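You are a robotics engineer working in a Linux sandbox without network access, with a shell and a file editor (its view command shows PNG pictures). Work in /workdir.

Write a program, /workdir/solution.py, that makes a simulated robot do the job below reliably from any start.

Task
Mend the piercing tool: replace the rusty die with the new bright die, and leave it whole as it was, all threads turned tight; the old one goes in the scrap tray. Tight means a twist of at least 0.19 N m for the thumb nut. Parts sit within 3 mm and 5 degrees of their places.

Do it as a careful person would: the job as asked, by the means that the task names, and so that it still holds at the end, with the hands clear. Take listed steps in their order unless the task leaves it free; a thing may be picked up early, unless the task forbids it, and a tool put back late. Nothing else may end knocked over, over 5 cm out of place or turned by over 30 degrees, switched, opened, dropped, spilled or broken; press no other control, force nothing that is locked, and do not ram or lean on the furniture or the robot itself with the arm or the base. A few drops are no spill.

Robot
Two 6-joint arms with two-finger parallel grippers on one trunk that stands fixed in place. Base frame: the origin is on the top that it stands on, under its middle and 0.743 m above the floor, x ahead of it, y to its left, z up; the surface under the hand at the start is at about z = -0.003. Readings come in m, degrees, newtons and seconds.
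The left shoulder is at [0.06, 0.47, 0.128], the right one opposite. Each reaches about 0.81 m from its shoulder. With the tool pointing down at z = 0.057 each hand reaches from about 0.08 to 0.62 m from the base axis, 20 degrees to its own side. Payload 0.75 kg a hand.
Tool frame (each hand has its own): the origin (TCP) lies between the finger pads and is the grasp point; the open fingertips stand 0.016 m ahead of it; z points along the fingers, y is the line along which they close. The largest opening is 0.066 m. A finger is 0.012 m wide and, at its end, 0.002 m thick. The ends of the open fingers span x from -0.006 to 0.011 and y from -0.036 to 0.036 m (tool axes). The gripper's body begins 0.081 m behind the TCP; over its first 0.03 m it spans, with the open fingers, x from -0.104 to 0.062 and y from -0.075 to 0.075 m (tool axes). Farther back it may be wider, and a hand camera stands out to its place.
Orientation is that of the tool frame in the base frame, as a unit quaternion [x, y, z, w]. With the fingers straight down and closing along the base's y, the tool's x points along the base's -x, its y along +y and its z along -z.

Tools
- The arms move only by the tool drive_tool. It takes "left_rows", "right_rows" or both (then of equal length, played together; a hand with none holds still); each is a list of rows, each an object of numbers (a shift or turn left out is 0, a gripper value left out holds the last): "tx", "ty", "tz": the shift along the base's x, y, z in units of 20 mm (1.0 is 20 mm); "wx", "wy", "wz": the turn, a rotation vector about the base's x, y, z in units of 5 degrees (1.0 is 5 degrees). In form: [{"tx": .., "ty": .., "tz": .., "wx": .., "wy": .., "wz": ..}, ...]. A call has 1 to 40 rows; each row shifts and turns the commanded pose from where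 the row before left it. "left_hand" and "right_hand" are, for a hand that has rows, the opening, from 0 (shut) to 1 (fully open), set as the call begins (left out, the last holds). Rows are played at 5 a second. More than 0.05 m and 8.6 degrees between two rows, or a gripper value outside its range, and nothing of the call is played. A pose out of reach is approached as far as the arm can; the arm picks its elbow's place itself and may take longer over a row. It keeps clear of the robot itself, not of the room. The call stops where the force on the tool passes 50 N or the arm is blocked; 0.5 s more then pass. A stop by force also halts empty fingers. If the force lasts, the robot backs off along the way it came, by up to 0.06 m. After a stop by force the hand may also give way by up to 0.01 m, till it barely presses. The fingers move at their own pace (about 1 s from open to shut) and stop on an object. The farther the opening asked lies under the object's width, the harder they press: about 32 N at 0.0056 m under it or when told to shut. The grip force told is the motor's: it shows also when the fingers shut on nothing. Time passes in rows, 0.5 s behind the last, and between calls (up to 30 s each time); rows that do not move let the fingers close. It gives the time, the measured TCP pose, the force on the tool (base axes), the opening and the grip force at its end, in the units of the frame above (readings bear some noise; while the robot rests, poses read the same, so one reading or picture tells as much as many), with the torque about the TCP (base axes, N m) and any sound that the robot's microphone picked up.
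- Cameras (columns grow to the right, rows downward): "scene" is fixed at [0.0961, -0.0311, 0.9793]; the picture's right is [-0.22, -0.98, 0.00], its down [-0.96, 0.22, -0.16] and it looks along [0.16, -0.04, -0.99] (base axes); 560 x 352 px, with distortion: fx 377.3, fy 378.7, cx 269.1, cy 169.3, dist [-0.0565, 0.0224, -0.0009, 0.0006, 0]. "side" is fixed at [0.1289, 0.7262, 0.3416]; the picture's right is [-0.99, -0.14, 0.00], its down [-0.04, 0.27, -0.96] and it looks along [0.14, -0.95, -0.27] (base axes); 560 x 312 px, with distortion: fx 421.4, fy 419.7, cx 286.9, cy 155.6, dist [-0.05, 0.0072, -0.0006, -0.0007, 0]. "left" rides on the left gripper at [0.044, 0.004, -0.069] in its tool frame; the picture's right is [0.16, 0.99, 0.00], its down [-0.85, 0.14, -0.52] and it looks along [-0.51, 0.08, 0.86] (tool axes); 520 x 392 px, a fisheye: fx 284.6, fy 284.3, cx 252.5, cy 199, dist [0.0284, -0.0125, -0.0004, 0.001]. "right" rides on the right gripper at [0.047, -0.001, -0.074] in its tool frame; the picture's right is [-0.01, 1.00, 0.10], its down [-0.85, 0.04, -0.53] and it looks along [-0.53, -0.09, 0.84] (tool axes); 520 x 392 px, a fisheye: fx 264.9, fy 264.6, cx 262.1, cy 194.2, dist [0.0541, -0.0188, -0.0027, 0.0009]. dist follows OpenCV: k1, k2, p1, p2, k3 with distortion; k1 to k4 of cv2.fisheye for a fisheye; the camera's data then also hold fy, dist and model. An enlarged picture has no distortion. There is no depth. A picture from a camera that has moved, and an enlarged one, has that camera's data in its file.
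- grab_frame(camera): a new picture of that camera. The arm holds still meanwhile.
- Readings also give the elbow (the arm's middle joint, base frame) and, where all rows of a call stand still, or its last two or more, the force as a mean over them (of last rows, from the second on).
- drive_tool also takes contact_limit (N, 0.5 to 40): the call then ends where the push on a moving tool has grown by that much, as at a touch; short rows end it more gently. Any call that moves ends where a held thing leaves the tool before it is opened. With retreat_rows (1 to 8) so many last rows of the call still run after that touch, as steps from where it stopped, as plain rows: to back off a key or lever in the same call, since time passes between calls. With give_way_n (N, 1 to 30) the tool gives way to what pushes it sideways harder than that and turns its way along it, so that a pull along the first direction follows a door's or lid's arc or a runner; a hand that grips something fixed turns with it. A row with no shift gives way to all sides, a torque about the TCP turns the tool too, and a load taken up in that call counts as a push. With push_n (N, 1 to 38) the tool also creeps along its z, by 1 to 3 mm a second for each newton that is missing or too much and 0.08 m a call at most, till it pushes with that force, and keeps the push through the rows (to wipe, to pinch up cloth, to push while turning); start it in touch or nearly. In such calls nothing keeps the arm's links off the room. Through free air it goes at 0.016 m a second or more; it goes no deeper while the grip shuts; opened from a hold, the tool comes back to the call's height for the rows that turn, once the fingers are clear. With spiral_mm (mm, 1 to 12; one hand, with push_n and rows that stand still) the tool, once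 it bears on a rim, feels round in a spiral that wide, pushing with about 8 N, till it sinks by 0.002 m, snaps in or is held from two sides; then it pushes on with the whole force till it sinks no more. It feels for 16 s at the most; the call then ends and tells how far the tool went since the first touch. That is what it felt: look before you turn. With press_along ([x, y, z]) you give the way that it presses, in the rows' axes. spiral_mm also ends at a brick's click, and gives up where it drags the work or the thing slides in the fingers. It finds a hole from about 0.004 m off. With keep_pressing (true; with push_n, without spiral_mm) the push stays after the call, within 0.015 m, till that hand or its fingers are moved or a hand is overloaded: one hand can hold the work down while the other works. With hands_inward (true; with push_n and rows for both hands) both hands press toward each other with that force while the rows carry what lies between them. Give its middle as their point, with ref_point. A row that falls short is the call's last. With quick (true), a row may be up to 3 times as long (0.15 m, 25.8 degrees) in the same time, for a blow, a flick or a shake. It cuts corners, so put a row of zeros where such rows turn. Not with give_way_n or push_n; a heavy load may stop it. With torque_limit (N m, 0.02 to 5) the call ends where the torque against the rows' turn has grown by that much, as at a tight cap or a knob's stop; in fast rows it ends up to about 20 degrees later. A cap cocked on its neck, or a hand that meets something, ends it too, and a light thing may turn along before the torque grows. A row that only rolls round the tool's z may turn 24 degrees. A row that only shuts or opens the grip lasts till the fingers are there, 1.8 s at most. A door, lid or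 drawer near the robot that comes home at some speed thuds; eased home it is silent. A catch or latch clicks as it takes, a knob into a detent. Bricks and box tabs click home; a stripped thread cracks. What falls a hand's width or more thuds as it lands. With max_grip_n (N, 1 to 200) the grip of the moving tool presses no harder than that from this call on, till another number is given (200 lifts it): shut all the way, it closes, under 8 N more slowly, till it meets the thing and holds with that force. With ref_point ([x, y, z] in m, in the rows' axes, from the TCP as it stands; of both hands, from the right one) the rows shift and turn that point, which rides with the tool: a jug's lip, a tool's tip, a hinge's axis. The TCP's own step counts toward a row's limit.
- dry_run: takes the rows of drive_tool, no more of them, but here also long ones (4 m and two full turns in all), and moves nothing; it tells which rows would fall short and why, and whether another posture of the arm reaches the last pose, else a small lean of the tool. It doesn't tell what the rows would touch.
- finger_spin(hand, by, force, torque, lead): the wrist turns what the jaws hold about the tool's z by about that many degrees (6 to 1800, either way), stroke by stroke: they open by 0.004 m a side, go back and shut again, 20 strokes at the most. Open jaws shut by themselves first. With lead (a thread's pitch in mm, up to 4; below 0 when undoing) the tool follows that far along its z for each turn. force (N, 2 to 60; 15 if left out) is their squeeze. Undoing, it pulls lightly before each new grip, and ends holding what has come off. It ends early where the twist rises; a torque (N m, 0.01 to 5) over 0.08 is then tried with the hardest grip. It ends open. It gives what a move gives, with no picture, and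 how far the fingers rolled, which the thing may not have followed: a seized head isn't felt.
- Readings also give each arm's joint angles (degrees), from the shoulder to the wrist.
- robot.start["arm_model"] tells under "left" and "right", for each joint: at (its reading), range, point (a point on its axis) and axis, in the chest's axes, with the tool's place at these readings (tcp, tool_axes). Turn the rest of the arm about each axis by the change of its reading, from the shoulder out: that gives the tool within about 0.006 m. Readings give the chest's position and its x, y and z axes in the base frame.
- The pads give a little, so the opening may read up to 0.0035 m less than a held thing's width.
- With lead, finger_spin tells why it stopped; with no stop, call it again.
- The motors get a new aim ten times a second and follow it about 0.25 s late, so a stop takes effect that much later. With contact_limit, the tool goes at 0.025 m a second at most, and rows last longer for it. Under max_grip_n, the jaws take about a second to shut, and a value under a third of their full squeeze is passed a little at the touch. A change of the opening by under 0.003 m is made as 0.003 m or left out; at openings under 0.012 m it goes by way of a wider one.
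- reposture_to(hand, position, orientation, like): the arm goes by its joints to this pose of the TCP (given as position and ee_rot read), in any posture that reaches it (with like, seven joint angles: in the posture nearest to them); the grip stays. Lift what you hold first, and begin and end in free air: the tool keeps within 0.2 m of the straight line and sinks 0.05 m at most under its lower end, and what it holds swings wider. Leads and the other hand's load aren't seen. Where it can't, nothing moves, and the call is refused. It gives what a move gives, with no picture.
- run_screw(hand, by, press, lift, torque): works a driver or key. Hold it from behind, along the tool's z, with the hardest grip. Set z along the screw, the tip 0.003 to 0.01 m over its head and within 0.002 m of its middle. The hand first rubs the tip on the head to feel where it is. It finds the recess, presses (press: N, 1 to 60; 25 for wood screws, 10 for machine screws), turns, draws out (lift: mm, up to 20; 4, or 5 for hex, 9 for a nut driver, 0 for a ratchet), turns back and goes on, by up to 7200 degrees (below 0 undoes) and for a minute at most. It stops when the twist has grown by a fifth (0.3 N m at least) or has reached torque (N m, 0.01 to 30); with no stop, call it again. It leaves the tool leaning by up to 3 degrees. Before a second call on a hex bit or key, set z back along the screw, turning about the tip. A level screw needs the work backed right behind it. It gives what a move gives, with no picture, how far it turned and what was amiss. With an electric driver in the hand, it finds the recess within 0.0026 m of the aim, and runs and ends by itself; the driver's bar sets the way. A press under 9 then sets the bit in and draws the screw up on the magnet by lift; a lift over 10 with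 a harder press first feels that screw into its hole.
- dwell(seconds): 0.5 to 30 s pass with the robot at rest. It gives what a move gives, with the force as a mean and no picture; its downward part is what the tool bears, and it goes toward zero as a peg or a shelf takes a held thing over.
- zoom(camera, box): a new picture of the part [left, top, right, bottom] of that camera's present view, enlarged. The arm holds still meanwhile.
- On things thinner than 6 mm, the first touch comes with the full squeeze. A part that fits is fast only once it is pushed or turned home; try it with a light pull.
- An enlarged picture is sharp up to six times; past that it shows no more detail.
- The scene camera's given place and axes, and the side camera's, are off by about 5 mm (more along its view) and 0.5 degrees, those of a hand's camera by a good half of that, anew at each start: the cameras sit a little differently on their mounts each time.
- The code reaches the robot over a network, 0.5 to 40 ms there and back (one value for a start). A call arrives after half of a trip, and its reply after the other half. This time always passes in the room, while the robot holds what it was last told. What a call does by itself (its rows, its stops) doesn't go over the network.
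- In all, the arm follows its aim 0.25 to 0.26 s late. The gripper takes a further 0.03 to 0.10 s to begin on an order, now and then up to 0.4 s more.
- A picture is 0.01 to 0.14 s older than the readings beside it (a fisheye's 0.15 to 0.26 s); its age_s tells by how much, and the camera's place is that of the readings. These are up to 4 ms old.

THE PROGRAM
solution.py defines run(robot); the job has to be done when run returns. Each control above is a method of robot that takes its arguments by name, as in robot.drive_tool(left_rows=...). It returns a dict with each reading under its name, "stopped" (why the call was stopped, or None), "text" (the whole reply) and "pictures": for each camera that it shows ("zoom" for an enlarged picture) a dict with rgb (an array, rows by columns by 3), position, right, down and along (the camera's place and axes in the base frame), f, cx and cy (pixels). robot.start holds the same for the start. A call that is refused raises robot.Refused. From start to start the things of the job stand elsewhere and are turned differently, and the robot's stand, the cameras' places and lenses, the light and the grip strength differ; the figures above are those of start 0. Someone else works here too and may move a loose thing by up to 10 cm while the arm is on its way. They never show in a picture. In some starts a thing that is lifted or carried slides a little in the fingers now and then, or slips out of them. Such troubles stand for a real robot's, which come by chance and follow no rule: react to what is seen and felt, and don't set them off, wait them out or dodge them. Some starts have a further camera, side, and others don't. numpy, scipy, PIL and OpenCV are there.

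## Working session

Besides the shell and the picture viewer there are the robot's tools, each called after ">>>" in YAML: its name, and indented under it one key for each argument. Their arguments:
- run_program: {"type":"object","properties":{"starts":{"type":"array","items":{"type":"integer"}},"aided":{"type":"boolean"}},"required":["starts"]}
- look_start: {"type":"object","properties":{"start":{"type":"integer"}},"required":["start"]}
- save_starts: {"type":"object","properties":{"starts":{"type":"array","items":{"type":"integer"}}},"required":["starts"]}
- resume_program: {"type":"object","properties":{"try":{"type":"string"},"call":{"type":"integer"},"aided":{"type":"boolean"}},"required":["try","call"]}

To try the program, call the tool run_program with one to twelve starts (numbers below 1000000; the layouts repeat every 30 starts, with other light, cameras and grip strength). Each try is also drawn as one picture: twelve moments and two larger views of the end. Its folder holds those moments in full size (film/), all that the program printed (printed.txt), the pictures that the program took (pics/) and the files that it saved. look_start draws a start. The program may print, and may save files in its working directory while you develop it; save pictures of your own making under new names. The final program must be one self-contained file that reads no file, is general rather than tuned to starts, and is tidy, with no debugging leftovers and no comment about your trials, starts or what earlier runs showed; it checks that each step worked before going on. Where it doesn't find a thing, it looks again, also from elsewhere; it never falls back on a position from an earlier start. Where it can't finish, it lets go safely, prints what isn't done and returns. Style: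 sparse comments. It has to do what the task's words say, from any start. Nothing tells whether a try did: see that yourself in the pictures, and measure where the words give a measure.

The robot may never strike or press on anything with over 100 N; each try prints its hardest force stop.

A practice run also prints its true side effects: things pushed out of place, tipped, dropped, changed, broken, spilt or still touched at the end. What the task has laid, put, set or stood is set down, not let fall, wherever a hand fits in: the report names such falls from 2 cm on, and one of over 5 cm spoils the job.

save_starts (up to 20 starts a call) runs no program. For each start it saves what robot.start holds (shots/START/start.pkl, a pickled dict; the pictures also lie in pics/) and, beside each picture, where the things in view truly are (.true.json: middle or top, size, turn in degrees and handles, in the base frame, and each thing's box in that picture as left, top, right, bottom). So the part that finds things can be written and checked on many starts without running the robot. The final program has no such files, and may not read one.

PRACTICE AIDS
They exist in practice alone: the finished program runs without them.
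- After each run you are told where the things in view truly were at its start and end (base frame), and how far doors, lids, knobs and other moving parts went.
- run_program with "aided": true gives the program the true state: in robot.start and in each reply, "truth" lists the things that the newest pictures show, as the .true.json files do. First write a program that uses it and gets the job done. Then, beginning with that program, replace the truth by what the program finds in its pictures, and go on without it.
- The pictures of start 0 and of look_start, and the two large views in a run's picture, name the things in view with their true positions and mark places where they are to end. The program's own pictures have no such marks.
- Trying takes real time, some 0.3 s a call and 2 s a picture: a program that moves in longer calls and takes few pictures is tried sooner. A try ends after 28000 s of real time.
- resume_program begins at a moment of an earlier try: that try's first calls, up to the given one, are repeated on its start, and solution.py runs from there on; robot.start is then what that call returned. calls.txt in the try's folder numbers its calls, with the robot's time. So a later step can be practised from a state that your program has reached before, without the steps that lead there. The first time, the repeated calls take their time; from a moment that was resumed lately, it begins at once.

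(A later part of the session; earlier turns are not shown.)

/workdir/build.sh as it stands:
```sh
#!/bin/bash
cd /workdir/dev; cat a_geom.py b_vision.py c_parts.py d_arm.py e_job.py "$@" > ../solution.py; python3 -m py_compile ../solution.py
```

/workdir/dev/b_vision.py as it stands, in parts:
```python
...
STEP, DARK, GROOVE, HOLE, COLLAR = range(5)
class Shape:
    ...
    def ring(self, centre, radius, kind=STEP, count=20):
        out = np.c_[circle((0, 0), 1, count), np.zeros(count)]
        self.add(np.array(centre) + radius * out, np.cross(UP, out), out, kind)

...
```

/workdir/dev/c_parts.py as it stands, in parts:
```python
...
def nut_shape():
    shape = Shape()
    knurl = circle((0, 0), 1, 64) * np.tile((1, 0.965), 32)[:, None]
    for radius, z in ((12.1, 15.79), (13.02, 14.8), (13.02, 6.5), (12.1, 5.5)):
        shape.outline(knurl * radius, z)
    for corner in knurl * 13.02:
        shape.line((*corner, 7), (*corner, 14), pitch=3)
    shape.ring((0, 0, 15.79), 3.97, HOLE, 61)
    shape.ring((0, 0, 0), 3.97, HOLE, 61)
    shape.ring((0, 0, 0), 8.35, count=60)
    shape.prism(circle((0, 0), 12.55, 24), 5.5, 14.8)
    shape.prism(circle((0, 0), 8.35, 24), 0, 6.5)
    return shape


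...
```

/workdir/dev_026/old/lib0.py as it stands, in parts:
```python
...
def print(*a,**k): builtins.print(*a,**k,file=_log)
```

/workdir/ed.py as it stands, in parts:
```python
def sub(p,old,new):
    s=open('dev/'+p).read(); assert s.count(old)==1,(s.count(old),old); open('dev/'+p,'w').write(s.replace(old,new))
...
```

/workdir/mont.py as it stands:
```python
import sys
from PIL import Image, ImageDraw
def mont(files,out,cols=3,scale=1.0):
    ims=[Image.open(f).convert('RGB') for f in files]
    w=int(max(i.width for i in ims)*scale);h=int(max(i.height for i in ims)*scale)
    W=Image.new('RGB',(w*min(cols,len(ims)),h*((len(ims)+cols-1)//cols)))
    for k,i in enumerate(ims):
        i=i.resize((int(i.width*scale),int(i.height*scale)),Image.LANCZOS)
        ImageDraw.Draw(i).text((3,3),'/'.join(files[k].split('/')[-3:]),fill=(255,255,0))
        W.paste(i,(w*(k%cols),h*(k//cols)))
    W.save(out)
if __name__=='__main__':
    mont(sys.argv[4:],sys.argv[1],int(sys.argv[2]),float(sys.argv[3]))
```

```bash
cd /workdir && cat dev/t23.py dev/t19.py dev/w.py dev/z_log.py dev/z_drop.py ed.py; cat rep.py rep2.py lg.sh; nproc
```

```text
__name__='x'
exec(open('dev/t19.py').read())
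ims=[]
for run,n,name in [('028_start102',270,'left'),('028_start102',275,'left'),('028_start102',296,'left'),('028_start102',316,'left'),('028_start102',291,'left'),('028_start102',300,'left')]:
    v,B,part,pixel,ground,b=setup(run,n,name+' thumb nut')
    F=B.examine(part,v,pixel,ground); fr=np.array(LOOSE)*(1,1,1,2,2,2)
    for grp in part.lookalikes(F.pose):
        G=match(v,part.shape,grp,fr,.01); print(n,desc(G,b)); ims.append(crop(v,G,300))
sheet(ims[::2]+ims[1::2],6)
exec(open('dev/w.py').read())
from multiprocessing import Pool
cv2.setNumThreads(1)
def cases():
    out=[]
    for f in sorted(glob.glob('runs/02[1-4]*/log.txt')):
        run=f.split('/')[1]; L=open(f).read().split('\n')
        for i,l in enumerate(L):
            m=re.search(r'weak .* g(\d+) ',l)
            if m and int(m[1])>300:
                nxt=next((x for x in L[i:] if re.search(r' (find|sight) ',x)),None)
                if nxt and ' find ' in nxt:
                    name=re.search(r'find (.*?) (True|False)',nxt)[1]
                    out.append((run,int(l.split()[0]),name))
    return sorted(set(out))
def setup(run,n,name):
    v,sh,guesses,fr,span,b=W(run,n)
    k=max([int(f.split('/')[-1][:-4]) for f in glob.glob(f'runs/{run}/st/*.pkl') if int(f.split('/')[-1][:-4])<=n],default=None)
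    if k is None: k=min(int(f.split('/')[-1][:-4]) for f in glob.glob(f'runs/{run}/st/*.pkl'))
    st=pickle.load(open(f'runs/{run}/st/{k}.pkl','rb'))
    j=Job.__new__(Job); j.bench=B=Bench.__new__(Bench); B.__dict__.update(st['bench']); B.held=None; B.base=base_shape().at(np.eye(4),B.unit); j.list_parts()
    B.tray=Patch.__new__(Patch); B.tray.__dict__=st['tray']
    for p,T in zip(B.parts,st['poses']):
        if T is None: p.lost=True
        else: p.pose=T
    part=next(p for p in B.parts if p.name==name)
    g=guesses[0]; mid=carry(g,part.middle); pixel=v.project(mid); place=mid
    for _ in range(3):
        ground=B.ground(place,part); place=v.on_level(pixel,ground+.7*part.size[2])
    return v,B,part,pixel,ground,b
def one(c):
    try: v,B,part,pixel,ground,b=setup(*c)
    except Exception as e: return c,None,repr(e)
    t=time.time(); F=B.examine(part,v,pixel,ground); t=time.time()-t
    ok=B.recognises(part,v,F)
    im=crop(v,F,230) if F else cv2.resize(v.rgb,(230,230))
    txt='%s %.2f t%.0f'%('OK' if ok else 'no',F.share,np.arccos(np.clip((part.pose if ok else F.pose)[2,2],-1,1))/DEG) if F else 'none'
    cv2.putText(im,'%s %d'%(c[0].replace('_start','_'),c[1]),(2,12),0,.45,(255,255,0),1,cv2.LINE_AA); cv2.putText(im,txt,(2,225),0,.55,(255,255,0),1,cv2.LINE_AA)
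    return c,im,txt
if __name__=='__main__':
    C=[c for c in cases() if re.search(sys.argv[1],c[2])]
    print(len(C))
    with Pool() as P: R=P.map(one,C,1)
    pickle.dump(R,open('/tmp/R.pkl','wb'))
    print([r[2] for r in R if r[1] is None][:3])
    ims=[r[1] for r in R if r[1] is not None and r[2].startswith('OK')]; print(len(ims))
    sheet(ims[:48],8)
import json,glob,re,pickle,sys,time
for f in ('a_geom','b_vision','c_parts','d_arm','e_job','ba'): exec(open(f'dev/{f}.py').read())
np.set_printoptions(precision=2,suppress=True,linewidth=200)
def S(d): s=Shape(); s.__dict__=dict(d); return s
def W(run,n):
    d=pickle.load(open(f'runs/{run}/w{n:04d}.pkl','rb')); v=View.__new__(View); v.__dict__=dict(d['view']); v.cover=S(v.cover)
    v.tone=cv2.GaussianBlur(np.sqrt(v.rgb.astype(np.float32)+4),(0,0),0.7)
    st=pickle.load(open(sorted(glob.glob(f'runs/{run}/st/*.pkl'))[0],'rb'))
    return v,S(d['shape']),d['guesses'],d['freedom'],d['span'],st['bench']
def draw(v,F,k=1):
    im=cv2.resize((255*(v.rgb/255.)**.8).astype(np.uint8),None,fx=k,fy=k,interpolation=cv2.INTER_CUBIC)
    if F:
        for p,w in zip(F.edges.pixels,F.weights): cv2.circle(im,tuple(np.round(((p+.5)*k-.5)*16).astype(int).tolist()),16,(0,255,0) if w>.4 else (255,0,0),-1,cv2.LINE_AA,4)
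    return im
def crop(v,F,side=400):
    lo,hi=F.edges.pixels.min(0),F.edges.pixels.max(0); r=(hi-lo).max()*.62; k=side/2/r; im=draw(v,F,k); c=(lo+hi)/2*k
    return cv2.getRectSubPix(im,(side,side),tuple(map(float,c)))
def sheet(ims,cols,out='m1.png'):
    ims=ims+[ims[0]*0]*(-len(ims)%cols); cv2.imwrite(out,np.vstack([np.hstack(ims[i:i+cols]) for i in range(0,len(ims),cols)])[...,::-1])
def desc(F,b):
    L=inv(b['tool'])@F.pose; k=F.edges.kinds>=HOLE
    return '%.2f dark %.2f/%d %s tilt %.0f'%(F.share,(F.weights[k]>.4).mean() if k.any() else -1,k.sum(),np.round(L[:3,3]/b['unit'],1),np.arccos(L[2,2])/DEG)


import pickle, builtins, time as _time, traceback, os
np.set_printoptions(precision=2,suppress=True,linewidth=250)
_log=open('log.txt','a',buffering=1); _mv=open('moves.txt','a',buffering=1)
U=np.array([MM]*3+[DEG]*3); G=dict(n=0,depth=0,job=None,truth=None)
def log(*a): builtins.print('%4d %5.0f'%(G['n'],G['job'].arm.reply['time'] if G['job'] else 0),' '*G['depth'],*a,file=_log)
class Spy:
    def __init__(s,r): s._r=r; s.start=r.start; s.Refused=r.Refused
    def __getstate__(s): return {}
    def __getattr__(s,k):
        if k.startswith('_'): raise AttributeError(k)
        def f(**kw):
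            r=getattr(s._r,k)(**kw); G['n']+=1; G['truth']=r.get('truth')
            if k=='drive_tool':
                extra=[l for l in r['text'].split('\n') if l and not l.startswith(('left_','right_','time','chest','right joints','left joints'))]
                if extra or r['stopped']: log('!! TEXT',r['stopped'],extra)
                F=r['right_wrist_force']
                if norm(np.array(F))>28: log('!! FORCE',F)
            if k=='dry_run' and 'short' in r['text']: log('dry',r['text'][:150])
            return r
        return f
def loc(T):
    b=G['job'].bench
    if T is None or b.tool is None: return None
    L=inv(b.tool)@T; return '%s yaw %.1f tilt %.1f'%(np.round(L[:3,3]/b.unit,1),yaw_of(L)/DEG,np.arccos(np.clip(L[2,2],-1,1))/DEG)
def dump():
    j=G['job']; b=j.bench
    if not b.parts or b.tray is None: return
    os.makedirs('st',exist_ok=True)
    pickle.dump(dict(arm={k:getattr(j.arm,k) for k in ('error','aim','sag','still','home_angles','pivots','axes','home','shoulder')},bench={k:getattr(b,k) for k in ('mount','tool','unit','in_hand')},tray=b.tray.__dict__,held=b.parts.index(b.held) if b.held else None,poses=[p.pose for p in b.parts]),open('st/%d.pkl'%G['n'],'wb'))
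def restore(robot,name,n):
    d=pickle.load(open('/workdir/runs/%s/st/%d.pkl'%(name,n),'rb')); spy=Spy(robot)
    spy.start=dict(robot.start,pictures=pickle.load(open('/workdir/runs/%s/pictures.pkl'%name,'rb'))); pickle.dump(spy.start['pictures'],open('pictures.pkl','wb'))
    G['job']=j=Job(spy); G['n']=n; b=j.bench; j.arm.__dict__.update(d['arm']); b.__dict__.update(d['bench']); b.base=base_shape().at(np.eye(4),b.unit); j.list_parts()
    b.tray=Patch.__new__(Patch); b.tray.__dict__=d['tray']; b.held=None if d['held'] is None else b.parts[d['held']]
    for p,T in zip(b.parts,d['poses']): p.pose=T
    return j
def wrapm(cls,name,after=None,enter=False):
    f=getattr(cls,name)
    def g(self,*a,**k):
        tag=name+' '+' '.join(p.name for p in a if isinstance(p,Part)); n=G['n']
        if enter: log('>',tag); G['depth']+=1; dump()
        try: r=f(self,*a,**k)
        except Trouble as t:
            if not hasattr(t,'seen'): t.seen=1; log('!! TROUBLE in',tag,':',t,'| hand',loc(G['job'].arm.pose),'w',G['job'].arm.opening)
            raise
        finally: G['depth']-=enter
        if after: log(tag,*after(self,r,G['n']-n,*a))
        return r
    setattr(cls,name,g)
_match=match
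def match(view,shape,guesses,freedom,span):
    guesses=list(guesses); t=_time.time(); F=_match(view,shape,guesses,freedom,span); G['share']='%.2f/%d h%.2f g%d %.1fs'%(F.share if F else 0,len(F.weights) if F else 0,F.holes if F else 0,len(guesses),_time.time()-t)
    if not F or F.share<.8 or len(guesses)>300:
        log('  weak',G['share']); im=cv2.resize((255*(view.rgb/255.)**.8).astype(np.uint8),None,fx=1,fy=1)
        if F:
            for p,w in zip(F.edges.pixels,F.weights): cv2.circle(im,tuple(np.round(p*16).astype(int).tolist()),14,(0,255,0) if w>.4 else (255,0,0),-1,cv2.LINE_AA,4)
        cv2.imwrite('w%04d.jpg'%G['n'],im[...,::-1]); v=View.__new__(View); v.__dict__={**view.__dict__,'maps':{},'tone':None}
        pickle.dump(dict(view=v.__dict__|{'cover':v.cover.__dict__},shape=shape.__dict__,guesses=guesses,freedom=freedom,span=span),open('w%04d.pkl'%G['n'],'wb'))
    return F
_best=best_fit
def best_fit(*a):
    F=_best(*a)
    if F: G['share']='%.2f/%d h%.2f '%(F.share,len(F.weights),F.holes)+G['share'].split(' ',2)[2]
    return F
Fit.holes=property(lambda s:((s.weights>.4)[s.edges.kinds>=HOLE].sum()+4)/((s.edges.kinds>=HOLE).sum()+4))
_zoom=Bench.zoom
def zoom(self,*a):
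    v=_zoom(self,*a); os.makedirs('z',exist_ok=True); cv2.imwrite('z/%04d.jpg'%G['n'],v.rgb[...,::-1]); return v
Bench.zoom=zoom
_move=Arm.move
def move(self,target,free=True,**k):
    b=self.inverse(self.read); s=self.sag.copy(); _move(self,target,free,**k)
    builtins.print(G['n'],int(free),*np.round(np.r_[b,self.inverse(moved(target,-self.error)),self.inverse(self.aim),self.inverse(self.read),s]/DEG,3),*np.round(gap(self.pose,target)/U,2),*self.value('wrist_force'),file=_mv)
Arm.move=move
_roll=Arm.roll
def roll(self,a):
    _roll(self,a)
    if abs(a)<11*DEG: G.setdefault('tw',[]).append(float(self.value('torque')[2]))
    else:
        if G.get('tw'): log('twists',G.pop('tw'))
        if self.opening<.032: log('roll %.0f'%(a/DEG),loc(self.pose),'T',self.value('torque')[2],'F',self.value('wrist_force'),'w',self.opening,self.value('gripper_force'))
Arm.roll=roll
for n in ('take','put_aside','insert','scrap','unscrew','start_thread','tighten','recover','inspect','withdraw','survey','turn_up'): wrapm(Job,n,enter=True)
wrapm(Job,'let_go',lambda s,r,n:(G.pop('tw',''),))
wrapm(Job,'choose',lambda s,r,n,*a:(loc(r[0]),'open %.0f'%(r[1]/MM)))
wrapm(Job,'comes_away',lambda s,r,n:(r,loc(s.arm.pose)))
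wrapm(Job,'scrapped',lambda s,r,n,*a:(r,))
wrapm(Arm,'settle',lambda s,r,n,T,*a:(n,gap(s.pose,T)/U))
wrapm(Arm,'lower',lambda s,r,n,T,*a:(n,gap(s.pose,T)/U,s.value('wrist_force')))
wrapm(Arm,'work_in',lambda s,r,n,T,*a:(r,n,gap(s.pose,T)/U,s.value('wrist_force')))
wrapm(Arm,'lift',lambda s,r,n,h:('%.1f of %.1f'%(r/MM,h/MM),s.value('wrist_force')))
wrapm(Arm,'shut',lambda s,r,n,*a:(n,s.opening,s.value('gripper_force')))
wrapm(Bench,'locate',lambda s,r,n:(G['share'],s.arm.error/U))
wrapm(Bench,'calibrate',lambda s,r,n:(G['share'],s.mount[:3,3]/MM))
wrapm(Bench,'sight',lambda s,r,n,p,*a:(r,G['share'],loc(p.pose),*(('in hand',s.in_hand[:3,3]/MM,s.in_hand[:2,2]/DEG) if p is s.held else ())))
wrapm(Bench,'find',lambda s,r,n,p,*a:(r,G.get('share'),loc(p.pose)))
wrapm(Bench,'find_tool',lambda s,r,n,*a:(r,G.get('share'),s.tool[:3,3]/MM if r else '',yaw_of(s.tool)/DEG if r else '','unit %.4f'%(s.unit/MM)))
wrapm(Bench,'find_tray',lambda s,r,n,*a:(r,*((s.tray.centre/MM,s.tray.sides/MM) if r else ())))
def run(robot):
    pickle.dump({k:dict(v) for k,v in robot.start['pictures'].items()},open('pictures.pkl','wb')); G['job']=j=Job(Spy(robot)); t=_time.time(); j.run(); log('END real',_time.time()-t,'cpu',_time.process_time())


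_travel=Job.travel; _rng=None; _dropped=set()
def travel(self,target,**k):
    global _rng
    p=self.bench.held
    if _rng is None: _rng=np.random.default_rng(int(self.bench.unit*1e9))
    if p and p.name not in _dropped:
        _dropped.add(p.name); up,over=self.route(target); a=self.arm
        a.move(up,pace=.012); f=_rng.uniform(0,.6); mid=pose(up,up[:3,3]*(1-f)+f*over[:3,3])@lean(_rng.uniform(-6,6)*DEG)
        if a.spans(mid): a.move(shift(z=.005)@mid)
        log('!! TROUBLE made: let fall',p.name,loc(a.pose)); a.wait(opening=a.opening+.008); a.shut(); raise Trouble('test')
    _travel(self,target,**k)
Job.travel=travel
Job.put_on_nuts=lambda s:None; Job.inspect=lambda s:None
def sub(p,old,new):
    s=open('dev/'+p).read(); assert s.count(old)==1,(s.count(old),old); open('dev/'+p,'w').write(s.replace(old,new))
def between(p,a,b,new):
    s=open('dev/'+p).read(); assert s.count(a)==1,(s.count(a),a); i=s.index(a); j=s.index(b,i+1); open('dev/'+p,'w').write(s[:i]+new+s[j:])
import sys,glob,re
for f in sorted(glob.glob(f'runs/{sys.argv[1]}*/log.txt')):
    L=open(f).read().split('\n'); print('==',f[5:-8],'work_in',[' '.join(l.split()[3:5]).replace('True ','').replace('False ','F') for l in L if 'work_in' in l],'weak',[l.split()[0]+':'+l.split()[3][:4] for l in L if 'weak' in l][:12],'F',[max(abs(float(x)) for x in re.findall(r'-?\d+\.\d',l.split('FORCE')[1])) for l in L if 'FORCE' in l][:8])
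    print('   tw',[[float(x) for x in re.findall(r'-?\d+\.\d+',l.split('let_go')[1])][-4:] for l in L if 'let_go  [' in l],'maxsettle',max([int(l.split()[3]) for l in L if ' settle  ' in l and '!!' not in l] or [0]))
    T=[l for l in L if 'TROUBLE' in l or ('TEXT' in l and 'TEXT None' in l)]
    for l in T[:int(sys.argv[2]) if len(sys.argv)>2 else 4]: print('  ',' '.join(l.split())[:210])
    import numpy as np
    last=None
    for l in L:
        if 'shut ' in l: last=None
        if 'in hand' in l and 'True' in l:
            v=np.array([float(x) for x in re.findall(r'-?\d+\.\d*',l.split('in hand')[1])])
            if last is not None and abs(v-last).max()>1.2: print('   SLIDE',l.split()[0],' '.join(l.split()[3:6]),(v-last).round(1))
            last=v
import sys,glob,re
for f in sorted(glob.glob(f'runs/{sys.argv[1]}*/log.txt')):
    out=[]; last=None
    for l in open(f):
        n=l.split()[0]
        if int(n)<20: continue
        t=None
        if m:=re.search(r'let fall (\w+)',l): t='\n  DROP '+m[1]
        elif 'left the tool' in l and 'TROUBLE' in l: t='\n  SLIP'
        elif m:=re.search(r'TROUBLE in (\w+).* : (.*?) \| hand',l):
            if m[2]!='test': t='!'+m[1]+':'+re.sub(r'the |(left|right) thumb nut|stripper plate|(bright|rusty) die|\(stopped.*hand\): ','',m[2]).strip()[:46]
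        elif m:=re.search(r'find .* True ([\d.]+).*\[(.*)\] yaw.*tilt (\d+)',l): t='F(%s)t%s'%(','.join('%.0f'%float(x) for x in m[2].split()),m[3])
        elif '> turn_up' in l: t='T'
        if t and t!=last: out.append(t+'@'+n if t[0]=='!' else t)
        if t: last=t
    print('==',f[5:-8],'\n'.join(x[:int(sys.argv[2])] for x in ' '.join(out).split('\n')))
#!/bin/bash
awk -v a=$2 -v b=$3 '$1>=a && $1<=b' runs/$1/log.txt | grep -v -E "weak|> recover|> take|dry|stops so far" | sed -E 's/(left|right) thumb |stripper |bright |rusty //g; s/ +/ /g; s/ g[0-9]+ [0-9.]+s//' | cut -c1-${4:-150}; echo
2
```

```bash
cd /workdir && python3 - <<'E'
from ed import *
sub('c_parts.py','shape.ring((0, 0, 0), 8.35, count=60)','shape.ring((0, 0, 0), 8.35, COLLAR, 60)')
E
time python3 dev/t23.py
```

```text
270 0.84 dark 1.00/52 [165.7 -64.7   6.6] tilt 90
270 0.32 dark 0.00/27 [173.7 -84.8   6.5] tilt 92
275 0.83 dark 0.91/54 [166.5 -63.9   5.2] tilt 91
275 0.29 dark 0.00/32 [174.3 -83.7   5. ] tilt 89
296 0.68 dark 0.94/33 [163.5 -78.8   9.9] tilt 88
296 0.36 dark 0.08/60 [171.6 -98.    9.5] tilt 91
316 0.51 dark 0.71/14 [ 177.2 -104.    14.1] tilt 90
316 0.48 dark 0.76/17 [194.8 -97.1  16. ] tilt 92
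291 0.75 dark 1.00/28 [164.3 -71.3  10.3] tilt 90
291 0.31 dark 0.00/52 [172.7 -90.9  10.2] tilt 90
300 0.75 dark -1.00/0 [166.1 -63.1   7.3] tilt 89
300 0.36 dark 0.00/25 [173.9 -82.7   7.3] tilt 90
real	0m31.632s
user	0m31.727s
sys	0m0.072s
```

```bash
cd /workdir && ./build.sh z_log.py && mkdir -p dev_029 && cp dev/[a-e]_*.py dev_029/ && df -h /workdir | tail -1 && du -sh runs
```

```text
/dev/vda        252G  8.7G   73G  11% /
7.2G	runs
```

>>> run_program:
  starts: [180,182,184,186,188,190,192,194,196,198,200,202]

```text
start 180: the program ran to its end; ended at 792 s after 751 calls; force stops 0; side effects: none; picture: runs/029_start180/film.png
truly, at the start (base frame, m): bright die middle [0.409, -0.205, 0.006], turned 168.0 degrees; stripper plate middle [0.293, -0.108, 0.039], turned -94.0 degrees; thumb nut middle [0.296, -0.068, 0.052], turned -94.0 degrees; thumb nut middle [0.29, -0.147, 0.054], turned 5.0 degrees; rusty die middle [0.293, -0.108, 0.024], turned -94.0 degrees; scrap tray top [0.233, 0.076, 0.001], turned -131.0 degrees; scrap tray middle [0.233, 0.076, 0.012], turned -131.0 degrees; tool leaflet middle [0.607, -0.159, 0.138], turned -101.0 degrees
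truly, at the end (base frame, m): bright die middle [0.294, -0.107, 0.024], turned -94.0 degrees; stripper plate middle [0.294, -0.107, 0.039], turned -94.0 degrees; thumb nut middle [0.296, -0.068, 0.052], turned -38.0 degrees; thumb nut middle [0.29, -0.147, 0.052], turned 93.0 degrees; rusty die middle [0.223, 0.064, 0.01], turned -106.0 degrees; scrap tray top [0.233, 0.077, 0.001], turned -131.0 degrees
Done: the bright die is fitted, both nuts are tight and the rusty die is in the scrap tray.

start 182: the program ran to its end; ended at 725 s after 683 calls; force stops 0; side effects: none; picture: runs/029_start182/film.png
truly, at the start (base frame, m): bright die middle [0.164, -0.032, 0.007], turned -46.0 degrees; stripper plate middle [0.233, -0.061, 0.039], turned -96.0 degrees; thumb nut middle [0.238, -0.021, 0.053], turned -96.0 degrees; thumb nut middle [0.229, -0.101, 0.053], turned 107.0 degrees; rusty die middle [0.233, -0.061, 0.024], turned -96.0 degrees; scrap tray top [0.129, 0.149, 0.001], turned -95.0 degrees; tool leaflet middle [0.522, -0.206, 0.128], turned -115.0 degrees; scrap tray middle [0.129, 0.149, 0.012], turned -95.0 degrees
truly, at the end (base frame, m): bright die middle [0.233, -0.061, 0.024], turned -96.0 degrees; stripper plate middle [0.234, -0.06, 0.039], turned -96.0 degrees; thumb nut middle [0.238, -0.021, 0.053], turned 111.0 degrees; thumb nut middle [0.229, -0.101, 0.053], turned -34.0 degrees; rusty die middle [0.127, 0.15, 0.01], turned -95.0 degrees; scrap tray top [0.129, 0.149, 0.001], turned -95.0 degrees; tool leaflet middle [0.522, -0.206, 0.128], turned -115.0 degrees; scrap tray middle [0.129, 0.149, 0.012], turned -95.0 degrees
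Done: the bright die is fitted, both nuts are tight and the rusty die is in the scrap tray.

start 184: the program ran to its end; ended at 733 s after 708 calls; force stops 0; side effects: none; picture: runs/029_start184/film.png
truly, at the start (base frame, m): bright die middle [0.122, -0.12, 0.002], turned 174.0 degrees; stripper plate middle [0.254, -0.173, 0.036], turned -96.0 degrees; thumb nut middle [0.259, -0.13, 0.052], turned 45.0 degrees; thumb nut middle [0.25, -0.215, 0.051], turned -96.0 degrees; rusty die middle [0.254, -0.173, 0.02], turned -96.0 degrees; scrap tray top [0.31, 0.07, -0.004], turned -100.0 degrees; die bench bin middle [0.657, 0.402, 0.02], turned -108.0 degrees; tool leaflet middle [0.574, -0.177, 0.116], turned -98.0 degrees
truly, at the end (base frame, m): bright die middle [0.254, -0.173, 0.02], turned -96.0 degrees; stripper plate middle [0.254, -0.173, 0.036], turned -96.0 degrees; thumb nut middle [0.259, -0.13, 0.051], turned -23.0 degrees; thumb nut middle [0.25, -0.215, 0.051], turned 68.0 degrees; rusty die middle [0.306, 0.052, 0.005], turned -116.0 degrees; scrap tray top [0.31, 0.069, -0.004], turned -100.0 degrees
Done: the bright die is fitted, both nuts are tight and the rusty die is in the scrap tray.

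start 186: the program ran to its end; ended at 729 s after 711 calls; force stops 0; side effects: none; picture: runs/029_start186/film.png
truly, at the start (base frame, m): bright die middle [0.254, -0.463, 0.001], turned -16.0 degrees; stripper plate middle [0.306, -0.149, 0.034], turned -87.0 degrees; thumb nut middle [0.304, -0.109, 0.05], turned 131.0 degrees; thumb nut middle [0.308, -0.189, 0.05], turned 160.0 degrees; rusty die middle [0.306, -0.149, 0.019], turned -87.0 degrees; scrap tray top [0.286, 0.109, -0.004], turned -117.0 degrees; die bench bin middle [0.601, 0.475, 0.02], turned -89.0 degrees; scrap tray middle [0.286, 0.109, 0.007], turned -117.0 degrees; tool leaflet middle [0.55, -0.177, 0.125], turned -75.0 degrees
truly, at the end (base frame, m): bright die middle [0.306, -0.149, 0.019], turned -87.0 degrees; stripper plate middle [0.306, -0.149, 0.034], turned -87.0 degrees; thumb nut middle [0.304, -0.109, 0.048], turned 38.0 degrees; thumb nut middle [0.308, -0.189, 0.048], turned 59.0 degrees; rusty die middle [0.28, 0.101, 0.005], turned -113.0 degrees; scrap tray top [0.286, 0.109, -0.004], turned -117.0 degrees; die bench bin middle [0.601, 0.475, 0.02], turned -89.0 degrees; scrap tray middle [0.286, 0.109, 0.007], turned -117.0 degrees
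Done: the bright die is fitted, both nuts are tight and the rusty die is in the scrap tray.

start 188: the program ran to its end; ended at 739 s after 706 calls; force stops 0; side effects: none; picture: runs/029_start188/film.png
truly, at the start (base frame, m): bright die middle [0.134, -0.076, 0.003], turned 42.0 degrees; stripper plate middle [0.289, -0.121, 0.036], turned -86.0 degrees; thumb nut middle [0.286, -0.081, 0.05], turned 111.0 degrees; thumb nut middle [0.292, -0.162, 0.05], turned -86.0 degrees; rusty die middle [0.289, -0.121, 0.021], turned -86.0 degrees; scrap tray top [0.223, 0.127, -0.002], turned -83.0 degrees; scrap tray middle [0.223, 0.127, 0.008], turned -83.0 degrees; tool leaflet middle [0.592, -0.071, 0.125], turned -85.0 degrees
truly, at the end (base frame, m): bright die middle [0.289, -0.121, 0.021], turned -85.0 degrees; stripper plate middle [0.289, -0.121, 0.036], turned -85.0 degrees; thumb nut middle [0.286, -0.081, 0.05], turned -137.0 degrees; thumb nut middle [0.292, -0.162, 0.05], turned 16.0 degrees; rusty die middle [0.22, 0.123, 0.007], turned -106.0 degrees; scrap tray top [0.223, 0.127, -0.002], turned -83.0 degrees; scrap tray middle [0.223, 0.127, 0.008], turned -83.0 degrees; die bench bin middle [0.61, 0.437, 0.025], turned -110.0 degrees
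Done: the bright die is fitted, both nuts are tight and the rusty die is in the scrap tray.

start 190: the program ran to its end; ended at 29 s after 36 calls; force stops 0; side effects: none; picture: runs/029_start190/film.png
truly, at the start (base frame, m): bright die middle [0.285, -0.267, 0.005], turned 136.0 degrees; stripper plate middle [0.325, -0.08, 0.035], turned -85.0 degrees; thumb nut middle [0.322, -0.04, 0.049], turned -85.0 degrees; thumb nut middle [0.329, -0.12, 0.051], turned 147.0 degrees; rusty die middle [0.325, -0.08, 0.02], turned -85.0 degrees; scrap tray top [0.207, 0.056, -0.003], turned -90.0 degrees; scrap tray middle [0.207, 0.056, 0.008], turned -90.0 degrees; tool leaflet middle [0.552, -0.106, 0.116], turned -103.0 degrees
truly, at the end (base frame, m): bright die middle [0.285, -0.267, 0.005], turned 136.0 degrees; stripper plate middle [0.325, -0.08, 0.035], turned -85.0 degrees; thumb nut middle [0.322, -0.04, 0.049], turned -85.0 degrees; thumb nut middle [0.329, -0.12, 0.051], turned 147.0 degrees; rusty die middle [0.325, -0.08, 0.02], turned -85.0 degrees; scrap tray top [0.207, 0.056, -0.003], turned -90.0 degrees; die bench bin middle [0.583, 0.519, 0.024], turned -30.0 degrees
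Stopped: the scrap tray is nowhere to be seen. Not done: finding the tool, the bright die and the tray; taking off the thumb nuts; lifting off the stripper plate; putting the rusty die in the scrap tray; fitting the bright die; putting back the stripper plate; tightening the thumb nuts; the last check.

start 192: the program ran to its end; ended at 761 s after 715 calls; force stops 0; side effects: none; picture: runs/029_start192/film.png
truly, at the start (base frame, m): bright die middle [0.013, -0.187, 0.007], turned -64.0 degrees; stripper plate middle [0.217, -0.074, 0.041], turned -88.0 degrees; thumb nut middle [0.215, -0.032, 0.057], turned -173.0 degrees; thumb nut middle [0.218, -0.116, 0.055], turned -88.0 degrees; rusty die middle [0.217, -0.074, 0.025], turned -88.0 degrees; scrap tray top [0.215, 0.169, 0.001], turned -67.0 degrees; scrap tray middle [0.215, 0.169, 0.011], turned -67.0 degrees; tool leaflet middle [0.57, -0.145, 0.134], turned -87.0 degrees
truly, at the end (base frame, m): bright die middle [0.216, -0.074, 0.025], turned -88.0 degrees; stripper plate middle [0.217, -0.074, 0.041], turned -88.0 degrees; thumb nut middle [0.215, -0.032, 0.055], turned 168.0 degrees; thumb nut middle [0.218, -0.116, 0.055], turned 133.0 degrees; rusty die middle [0.21, 0.169, 0.01], turned -107.0 degrees; scrap tray top [0.215, 0.169, 0.001], turned -67.0 degrees; scrap tray middle [0.215, 0.169, 0.011], turned -67.0 degrees; die bench bin middle [0.535, 0.525, 0.026], turned -26.0 degrees
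Done: the bright die is fitted, both nuts are tight and the rusty die is in the scrap tray.

start 194: the program ran to its end; ended at 654 s after 636 calls; force stops 0; side effects: none; picture: runs/029_start194/film.png
truly, at the start (base frame, m): bright die middle [0.289, -0.366, 0.005], turned -132.0 degrees; stripper plate middle [0.303, -0.169, 0.035], turned -84.0 degrees; thumb nut middle [0.299, -0.127, 0.05], turned 12.0 degrees; thumb nut middle [0.308, -0.21, 0.05], turned 32.0 degrees; rusty die middle [0.303, -0.169, 0.02], turned -84.0 degrees; scrap tray top [0.181, 0.078, -0.005], turned -107.0 degrees; die bench bin middle [0.569, 0.458, 0.024], turned -90.0 degrees; tool leaflet middle [0.535, -0.085, 0.116], turned -77.0 degrees
truly, at the end (base frame, m): bright die middle [0.303, -0.169, 0.02], turned -84.0 degrees; stripper plate middle [0.304, -0.168, 0.035], turned -84.0 degrees; thumb nut middle [0.299, -0.127, 0.049], turned 64.0 degrees; thumb nut middle [0.308, -0.21, 0.049], turned 76.0 degrees; rusty die middle [0.176, 0.063, 0.005], turned -101.0 degrees; scrap tray top [0.181, 0.078, -0.005], turned -107.0 degrees; die bench bin middle [0.569, 0.458, 0.024], turned -90.0 degrees
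Done: the bright die is fitted, both nuts are tight and the rusty die is in the scrap tray.

start 196: the program ran to its end; ended at 860 s after 808 calls; force stops 1, the hardest at 50 N; side effects: none; picture: runs/029_start196/film.png
truly, at the start (base frame, m): bright die middle [0.136, -0.305, 0.0], turned -55.0 degrees; stripper plate middle [0.226, -0.173, 0.034], turned -93.0 degrees; thumb nut middle [0.229, -0.132, 0.048], turned 104.0 degrees; thumb nut middle [0.224, -0.214, 0.049], turned -70.0 degrees; rusty die middle [0.226, -0.173, 0.018], turned -93.0 degrees; scrap tray top [0.219, 0.051, -0.005], turned -104.0 degrees; die bench bin middle [0.605, 0.402, 0.019], turned -48.0 degrees; tool leaflet middle [0.445, -0.107, 0.133], turned -85.0 degrees
truly, at the end (base frame, m): bright die middle [0.226, -0.173, 0.018], turned -93.0 degrees; stripper plate middle [0.227, -0.174, 0.033], turned -93.0 degrees; thumb nut middle [0.229, -0.132, 0.047], turned -2.0 degrees; thumb nut middle [0.224, -0.214, 0.047], turned 165.0 degrees; rusty die middle [0.215, 0.034, 0.005], turned -107.0 degrees; scrap tray top [0.219, 0.052, -0.005], turned -104.0 degrees
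Done: the bright die is fitted, both nuts are tight and the rusty die is in the scrap tray.

start 198: the program ran to its end; ended at 704 s after 686 calls; force stops 0; side effects: none; picture: runs/029_start198/film.png
truly, at the start (base frame, m): bright die middle [0.44, -0.302, 0.004], turned -160.0 degrees; stripper plate middle [0.303, -0.151, 0.037], turned -85.0 degrees; thumb nut middle [0.299, -0.111, 0.052], turned -42.0 degrees; thumb nut middle [0.306, -0.191, 0.052], turned -18.0 degrees; rusty die middle [0.303, -0.151, 0.022], turned -85.0 degrees; scrap tray top [0.208, 0.095, -0.001], turned -98.0 degrees; die bench bin middle [0.611, 0.444, 0.023], turned -120.0 degrees
truly, at the end (base frame, m): bright die middle [0.303, -0.151, 0.022], turned -85.0 degrees; stripper plate middle [0.302, -0.152, 0.037], turned -85.0 degrees; thumb nut middle [0.299, -0.111, 0.051], turned -32.0 degrees; thumb nut middle [0.306, -0.191, 0.051], turned -36.0 degrees; rusty die middle [0.207, 0.084, 0.009], turned -105.0 degrees; scrap tray top [0.208, 0.095, -0.001], turned -98.0 degrees; die bench bin middle [0.611, 0.444, 0.023], turned -120.0 degrees
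Done: the bright die is fitted, both nuts are tight and the rusty die is in the scrap tray.

start 200: the program ran to its end; ended at 656 s after 646 calls; force stops 0; side effects: none; picture: runs/029_start200/film.png
truly, at the start (base frame, m): bright die middle [0.305, -0.139, 0.003], turned 174.0 degrees; stripper plate middle [0.159, -0.122, 0.036], turned -94.0 degrees; thumb nut middle [0.162, -0.081, 0.05], turned 23.0 degrees; thumb nut middle [0.156, -0.163, 0.05], turned -94.0 degrees; rusty die middle [0.159, -0.122, 0.021], turned -94.0 degrees; scrap tray top [0.202, 0.147, -0.002], turned -103.0 degrees; tool leaflet middle [0.469, -0.241, 0.119], turned -87.0 degrees; die bench bin middle [0.585, 0.47, 0.023], turned -100.0 degrees
truly, at the end (base frame, m): bright die middle [0.158, -0.122, 0.021], turned -94.0 degrees; stripper plate middle [0.159, -0.122, 0.036], turned -94.0 degrees; thumb nut middle [0.162, -0.081, 0.05], turned 52.0 degrees; thumb nut middle [0.156, -0.163, 0.05], turned -86.0 degrees; rusty die middle [0.206, 0.151, 0.007], turned -101.0 degrees; scrap tray top [0.204, 0.15, -0.002], turned -103.0 degrees; tool leaflet middle [0.469, -0.241, 0.119], turned -87.0 degrees; scrap tray middle [0.204, 0.15, 0.009], turned -103.0 degrees; die bench bin middle [0.585, 0.47, 0.023], turned -100.0 degrees
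Done: the bright die is fitted, both nuts are tight and the rusty die is in the scrap tray.

start 202: the program ran to its end; ended at 730 s after 671 calls; force stops 0; side effects: none; picture: runs/029_start202/film.png
truly, at the start (base frame, m): bright die middle [0.454, -0.1, 0.005], turned -65.0 degrees; stripper plate middle [0.299, -0.165, 0.04], turned -89.0 degrees; thumb nut middle [0.298, -0.123, 0.055], turned -159.0 degrees; thumb nut middle [0.299, -0.208, 0.055], turned 22.0 degrees; rusty die middle [0.299, -0.165, 0.024], turned -89.0 degrees; scrap tray top [0.241, 0.021, -0.001], turned -110.0 degrees; die bench bin middle [0.667, 0.377, 0.026], turned -102.0 degrees; tool leaflet middle [0.643, -0.247, 0.12], turned -85.0 degrees
truly, at the end (base frame, m): bright die middle [0.299, -0.165, 0.024], turned -89.0 degrees; stripper plate middle [0.298, -0.166, 0.04], turned -90.0 degrees; thumb nut middle [0.298, -0.123, 0.054], turned -43.0 degrees; thumb nut middle [0.299, -0.208, 0.054], turned 94.0 degrees; rusty die middle [0.235, 0.007, 0.009], turned -111.0 degrees; scrap tray top [0.241, 0.021, -0.001], turned -110.0 degrees
Done: the bright die is fitted, both nuts are tight and the rusty die is in the scrap tray.
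```

```bash
cd /workdir && python3 rep.py 029 6 | cut -c1-260; ls runs/029_start190/z; cat runs/029_start190/log.txt | cut -c1-200; python3 mont.py m1.png 3 0.5 runs/029_start190/z/*.jpg
```

```text
== 029_start180 work_in ['5', '18'] weak ['7:0.83', '7:0.71', '7:0.77', '7:0.71'] F []
   tw [[0.16, 0.44, 0.45, 0.48], [0.34, 0.42, 0.46, 0.48]] maxsettle 9
   SLIDE 437 left thumb nut [ 0.7 -0.   1.  -1.2  0.1]
== 029_start182 work_in ['6', '13'] weak ['7:0.83', '7:0.73', '7:0.71', '7:0.70', '191:0.78', '250:0.79', '250:0.79', '288:0.78', '288:0.79', '547:0.77'] F []
   tw [[0.17, 0.44, 0.45, 0.5], [0.14, 0.38, 0.36, 0.46]] maxsettle 15
== 029_start184 work_in ['6', '15'] weak ['7:0.82', '7:0.78', '7:0.77', '7:0.74', '279:0.74'] F [27.2]
   tw [[0.13, 0.35, 0.41, 0.47], [0.31, 0.28, 0.38, 0.48]] maxsettle 12
== 029_start186 work_in ['7', '26'] weak ['7:0.76', '7:0.75', '7:0.69', '7:0.76'] F []
   tw [[0.31, 0.36, 0.4, 0.42], [0.35, 0.37, 0.37, 0.44]] maxsettle 12
== 029_start188 work_in ['7', '12'] weak ['7:0.77', '7:0.68', '7:0.72', '7:0.70', '284:0.80', '287:0.80', '287:0.80'] F []
   tw [[0.29, 0.3, 0.14, 0.46], [0.31, 0.37, 0.38, 0.48]] maxsettle 15
== 029_start190 work_in [] weak ['7:0.73', '7:0.69'] F []
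   tw [] maxsettle 0
   33 25 !! TROUBLE in survey : the scrap tray is nowhere to be seen | hand [ 217.8 -148. 166.5] yaw 133.3 tilt 179.4 w 0.066
== 029_start192 work_in ['7', '14'] weak ['7:0.75', '7:0.78', '99:0.74', '99:0.74', '330:0.75', '330:0.75'] F []
   tw [[0.06, 0.18, 0.37, 0.52], [0.34, 0.4, 0.45, 0.51]] maxsettle 12
== 029_start194 work_in ['5', '22'] weak ['7:0.73', '7:0.73', '7:0.73', '7:0.66', '272:0.79'] F []
   tw [[0.22, 0.26, 0.38, 0.45], [0.34, 0.37, 0.39, 0.49]] maxsettle 11
== 029_start196 work_in ['6', '12'] weak ['7:0.78', '7:0.79', '7:0.75', '7:0.78', '314:0.75', '314:0.77', '339:0.75', '362:0.77', '367:0.71', '367:0.72', '439:0.77', '439:0.77'] F [28.1, 27.1, 28.4]
   tw [[0.26, 0.37, 0.4, 0.46], [0.16, 0.32, 0.31, 0.45]] maxsettle 12
   428 451 !! TROUBLE in lower : a move ended early (stopped in row 1 (right hand): the force on the tool passed its limit at 50 N (the readings are from after the stop); the commanded pose is now the measured one
   429 451 !! TEXT None ['stops so far: 1, the hardest at 50 N']
   430 452 !! TEXT None ['stops so far: 1, the hardest at 50 N']
   431 453 !! TEXT None ['stops so far: 1, the hardest at 50 N']
   435 454 !! TEXT None ['stops so far: 1, the hardest at 50 N']
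   436 456 !! TEXT None ['stops so far: 1, the hardest at 50 N']
   SLIDE 204 right thumb nut [ 0.1  0.1  0.9 -1.7 -0.3]
   SLIDE 319 bright die True [ 1.  -0.   4.  -3.5  0.1]
   SLIDE 432 left thumb nut [-1.6  0.3  1.1  6.6 -1.9]
== 029_start198 work_in ['14', 'F17', '11'] weak ['7:0.77', '7:0.67', '7:0.77', '7:0.66', '7:0.67', '7:0.64'] F []
   tw [[0.34, 0.36, 0.42, 0.44], [0.38, 0.42, 0.43, 0.48]] maxsettle 10
== 029_start200 work_in ['5', '12'] weak ['7:0.81', '7:0.68', '7:0.71', '7:0.67'] F [29.8]
   tw [[0.28, 0.38, 0.43, 0.5], [0.38, 0.47, 0.47, 0.53]] maxsettle 15
== 029_start202 work_in ['9', '14'] weak ['7:0.72', '7:0.74', '7:0.73', '7:0.66', '305:0.79', '305:0.78', '309:0.78', '309:0.78'] F [28.1]
   tw [[0.27, 0.36, 0.39, 0.53], [0.28, 0.28, 0.35, 0.41]] maxsettle 9
0003.jpg
0004.jpg
0006.jpg
0007.jpg
0009.jpg
0013.jpg
0017.jpg
0021.jpg
0025.jpg
0029.jpg
0033.jpg
   0     0  > survey 
   4     6   find_tool  True 0.98/634 h1.00 g6 0.3s [318.93 -89.19  -4.  ] -84.63998838162416 unit 1.0042
   7     7     weak 0.73/211 h1.00 g1 0.1s
   7     7     weak 0.69/211 h1.00 g1 0.1s
   7     7   find bright die True 0.99/179 h1.00 g1 0.1s [182.2 -54.   -4.5] yaw -138.8 tilt 7.5
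   9     8   find_tray  False
  13    11   find_tray  False
  17    14   find_tray  False
  21    16   find_tray  False
  25    19   find_tray  False
  29    22   find_tray  False
  33    25   find_tray  False
  33    25   !! TROUBLE in survey  : the scrap tray is nowhere to be seen | hand [ 217.8 -148.   166.5] yaw 133.3 tilt 179.4 w 0.066
  33    25  > withdraw 
  35    27   let_go  
  36    29  END real 35.06827449798584 cpu 2.010631738
```

View /workdir/m1.png

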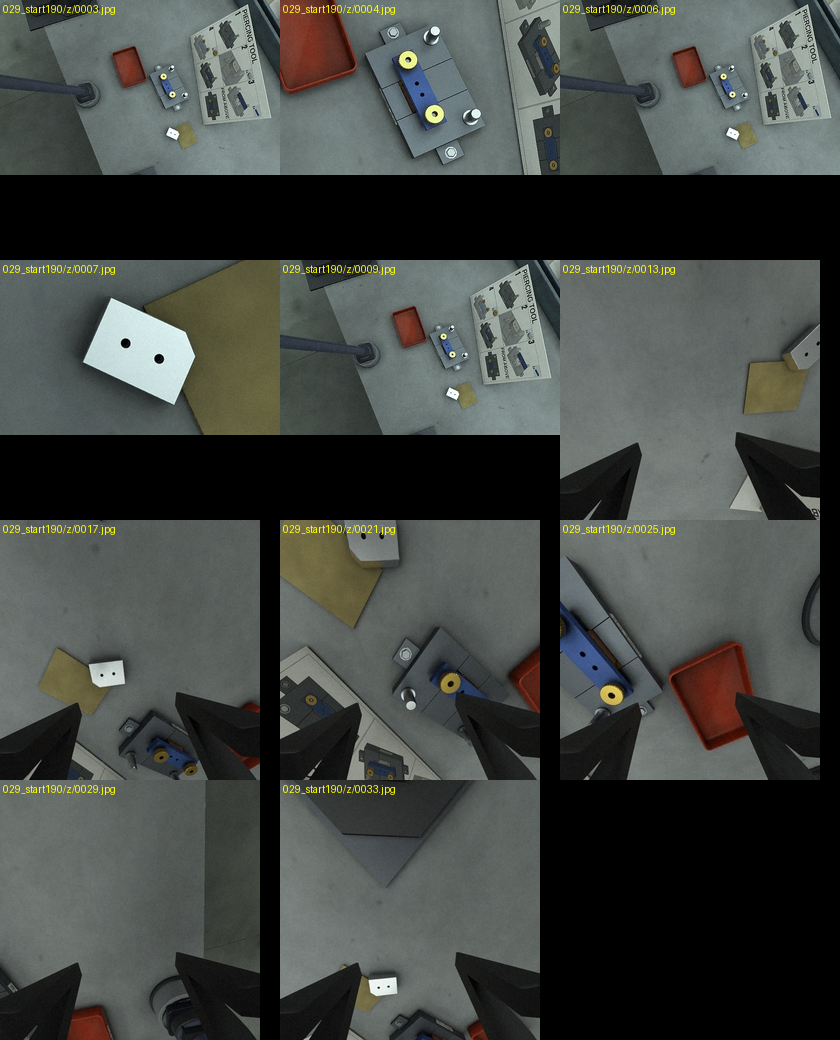

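```bash
cd /workdir && ls shots | tr '\n' ' '; ls shots/0 shots/0/pics; python3 - <<'E'
import cv2,numpy as np
for n,(x,y) in (('0009',(258,132)),('0025',(300,350))):
    im=cv2.imread(f'runs/029_start190/z/{n}.jpg')[...,::-1].astype(np.float32)
    p=im[y-10:y+10,x-10:x+10].reshape(-1,3).mean(0); print(im.shape,p,cv2.cvtColor(p[None,None],cv2.COLOR_RGB2HSV))
E
cat shots/0/pics/000_scene.true.json | head -60; ./lg.sh 029_start196 400 445
```

```text
0 1 10 11 12 13 14 15 16 17 18 19 2 20 21 22 23 24 25 26 27 28 29 3 4 5 6 7 8 9 shots/0:
pics
start.pkl

shots/0/pics:
000_left.json
000_left.png
000_left.true.json
000_right.json
000_right.png
000_right.true.json
000_scene.json
000_scene.png
000_scene.true.json
000_side.json
000_side.png
000_side.true.json
(350, 560, 3) [123.165  55.505  39.995] [[[ 11.189133   0.675273 123.165   ]]]
(520, 520, 3) [107.0275  35.4225  20.7725] [[[ 10.190715     0.80591434 107.0275    ]]]
{"time_s": 0.0, "things": [{"name": "bright die", "centre": [0.409, -0.205, 0.006], "size": [0.046, 0.033, 0.019], "yaw": 168.0, "tilt": 0, "foot_top_z": [-0.003, 0.015], "box": [299, 92, 312, 110]}, {"name": "stripper plate", "centre": [0.293, -0.108, 0.039], "size": [0.108, 0.03, 0.011], "yaw": -94.0, "tilt": 0, "foot_top_z": [0.033, 0.044], "box": [259, 137, 302, 155]}, {"name": "thumb nut", "centre": [0.297, -0.068, 0.052], "size": [0.026, 0.026, 0.016], "yaw": -94.0, "tilt": 0, "foot_top_z": [0.044, 0.06], "box": [260, 142, 270, 152]}, {"name": "thumb nut", "centre": [0.29, -0.147, 0.054], "size": [0.026, 0.026, 0.016], "yaw": 5.0, "tilt": 0, "foot_top_z": [0.046, 0.062], "box": [292, 137, 302, 148]}, {"name": "rusty die", "centre": [0.293, -0.108, 0.024], "size": [0.046, 0.033, 0.019], "yaw": -94.0, "tilt": 0, "foot_top_z": [0.015, 0.033], "box": [273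, 145, 291, 155]}, {"name": "scrap tray", "top": [0.233, 0.076, 0.001], "size": [0.152, 0.097], "yaw": -131.0}, {"name": "scrap tray", "centre": [0.233, 0.076, 0.012], "size": [0.158, 0.103, 0.029], "yaw": -131.0, "tilt": 0, "foot_top_z": [-0.003, 0.026], "box": [181, 155, 252, 216]}, {"name": "tool leaflet", "centre": [0.607, -0.159, 0.138], "size": [0.446, 0.204, 0.282], "yaw": -101.0, "tilt": 0, "foot_top_z": [-0.003, 0.278], "box": [175, -18, 372, 75]}]} 401 427 settle 3 [ 0.52 0.45 -0.31 -0.13 0.16 -0.09]
 403 429 shut 2 0.0248 32.7
 405 431 lift 9.3 of 10.0 [ 0. 0.5 -3.4]
 405 431 > start_thread nut
 407 432 sight nut True 0.95/375 h1.00 [-0.4 52.7 31.8] yaw -165.5 tilt 0.7 in hand [ 0.29 -0.13 20.31] [-0.14 -0.11]
 411 438 locate 0.93/274 h1.00 [-4.11 1.31 2.78 0.14 1.07 -3.5 ]
 412 440 settle 1 [-0.65 0.38 -0.18 0.25 0.12 0.09]
 414 440 sight nut True 0.94/375 h1.00 [-40.7 -0.6 62.9] yaw -31.0 tilt 0.3 in hand [ 0.28 -0.12 20.36] [-0.17 -0.19]
 415 440 locate 0.92/238 h1.00 [-3.88 1.19 2.83 0.08 0.92 -3.61]
 427 450 settle 12 [ 0.01 -0.58 0.09 -0.29 -0.07 0.02]
 428 451 !! TROUBLE in lower : a move ended early (stopped in row 1 (right hand): the force on the tool passed its limit at 50 N (the readings are fro
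 430 453 > start_thread nut
 432 454 sight nut True 0.88/374 h0.86 [-38.6 -0.6 69.8] yaw -33.3 tilt 7.3 in hand [-1.35 0.16 21.46] [ 6.47 -2.09]
 432 454 > put_aside nut
 433 454 sight nut True 0.88/374 h0.88 [-38.6 -0.5 70. ] yaw -33.3 tilt 7.3 in hand [-1.29 0.2 21.3 ] [ 6.5 -2.12]
 434 454 choose nut [-1.1 51.4 43.3] yaw -179.8 tilt 173.2 open 35
 438 460 locate 0.88/260 h1.00 [-4.6 1.68 2.84 0.61 0.45 -3.53]
 439 460 sight nut True 0.77/375 h0.62 [ 0.6 52. 75.2] yaw -166.8 tilt 1.6 in hand [-1.35 0.18 21.43] [ 6.48 -2.12]
 442 466 settle 3 [-0.91 0.03 -1.01 0.12 0.16 -0.07]
 443 467 settle 1 [-0.71 -0.17 0.39 0.11 0.03 0.42]
```

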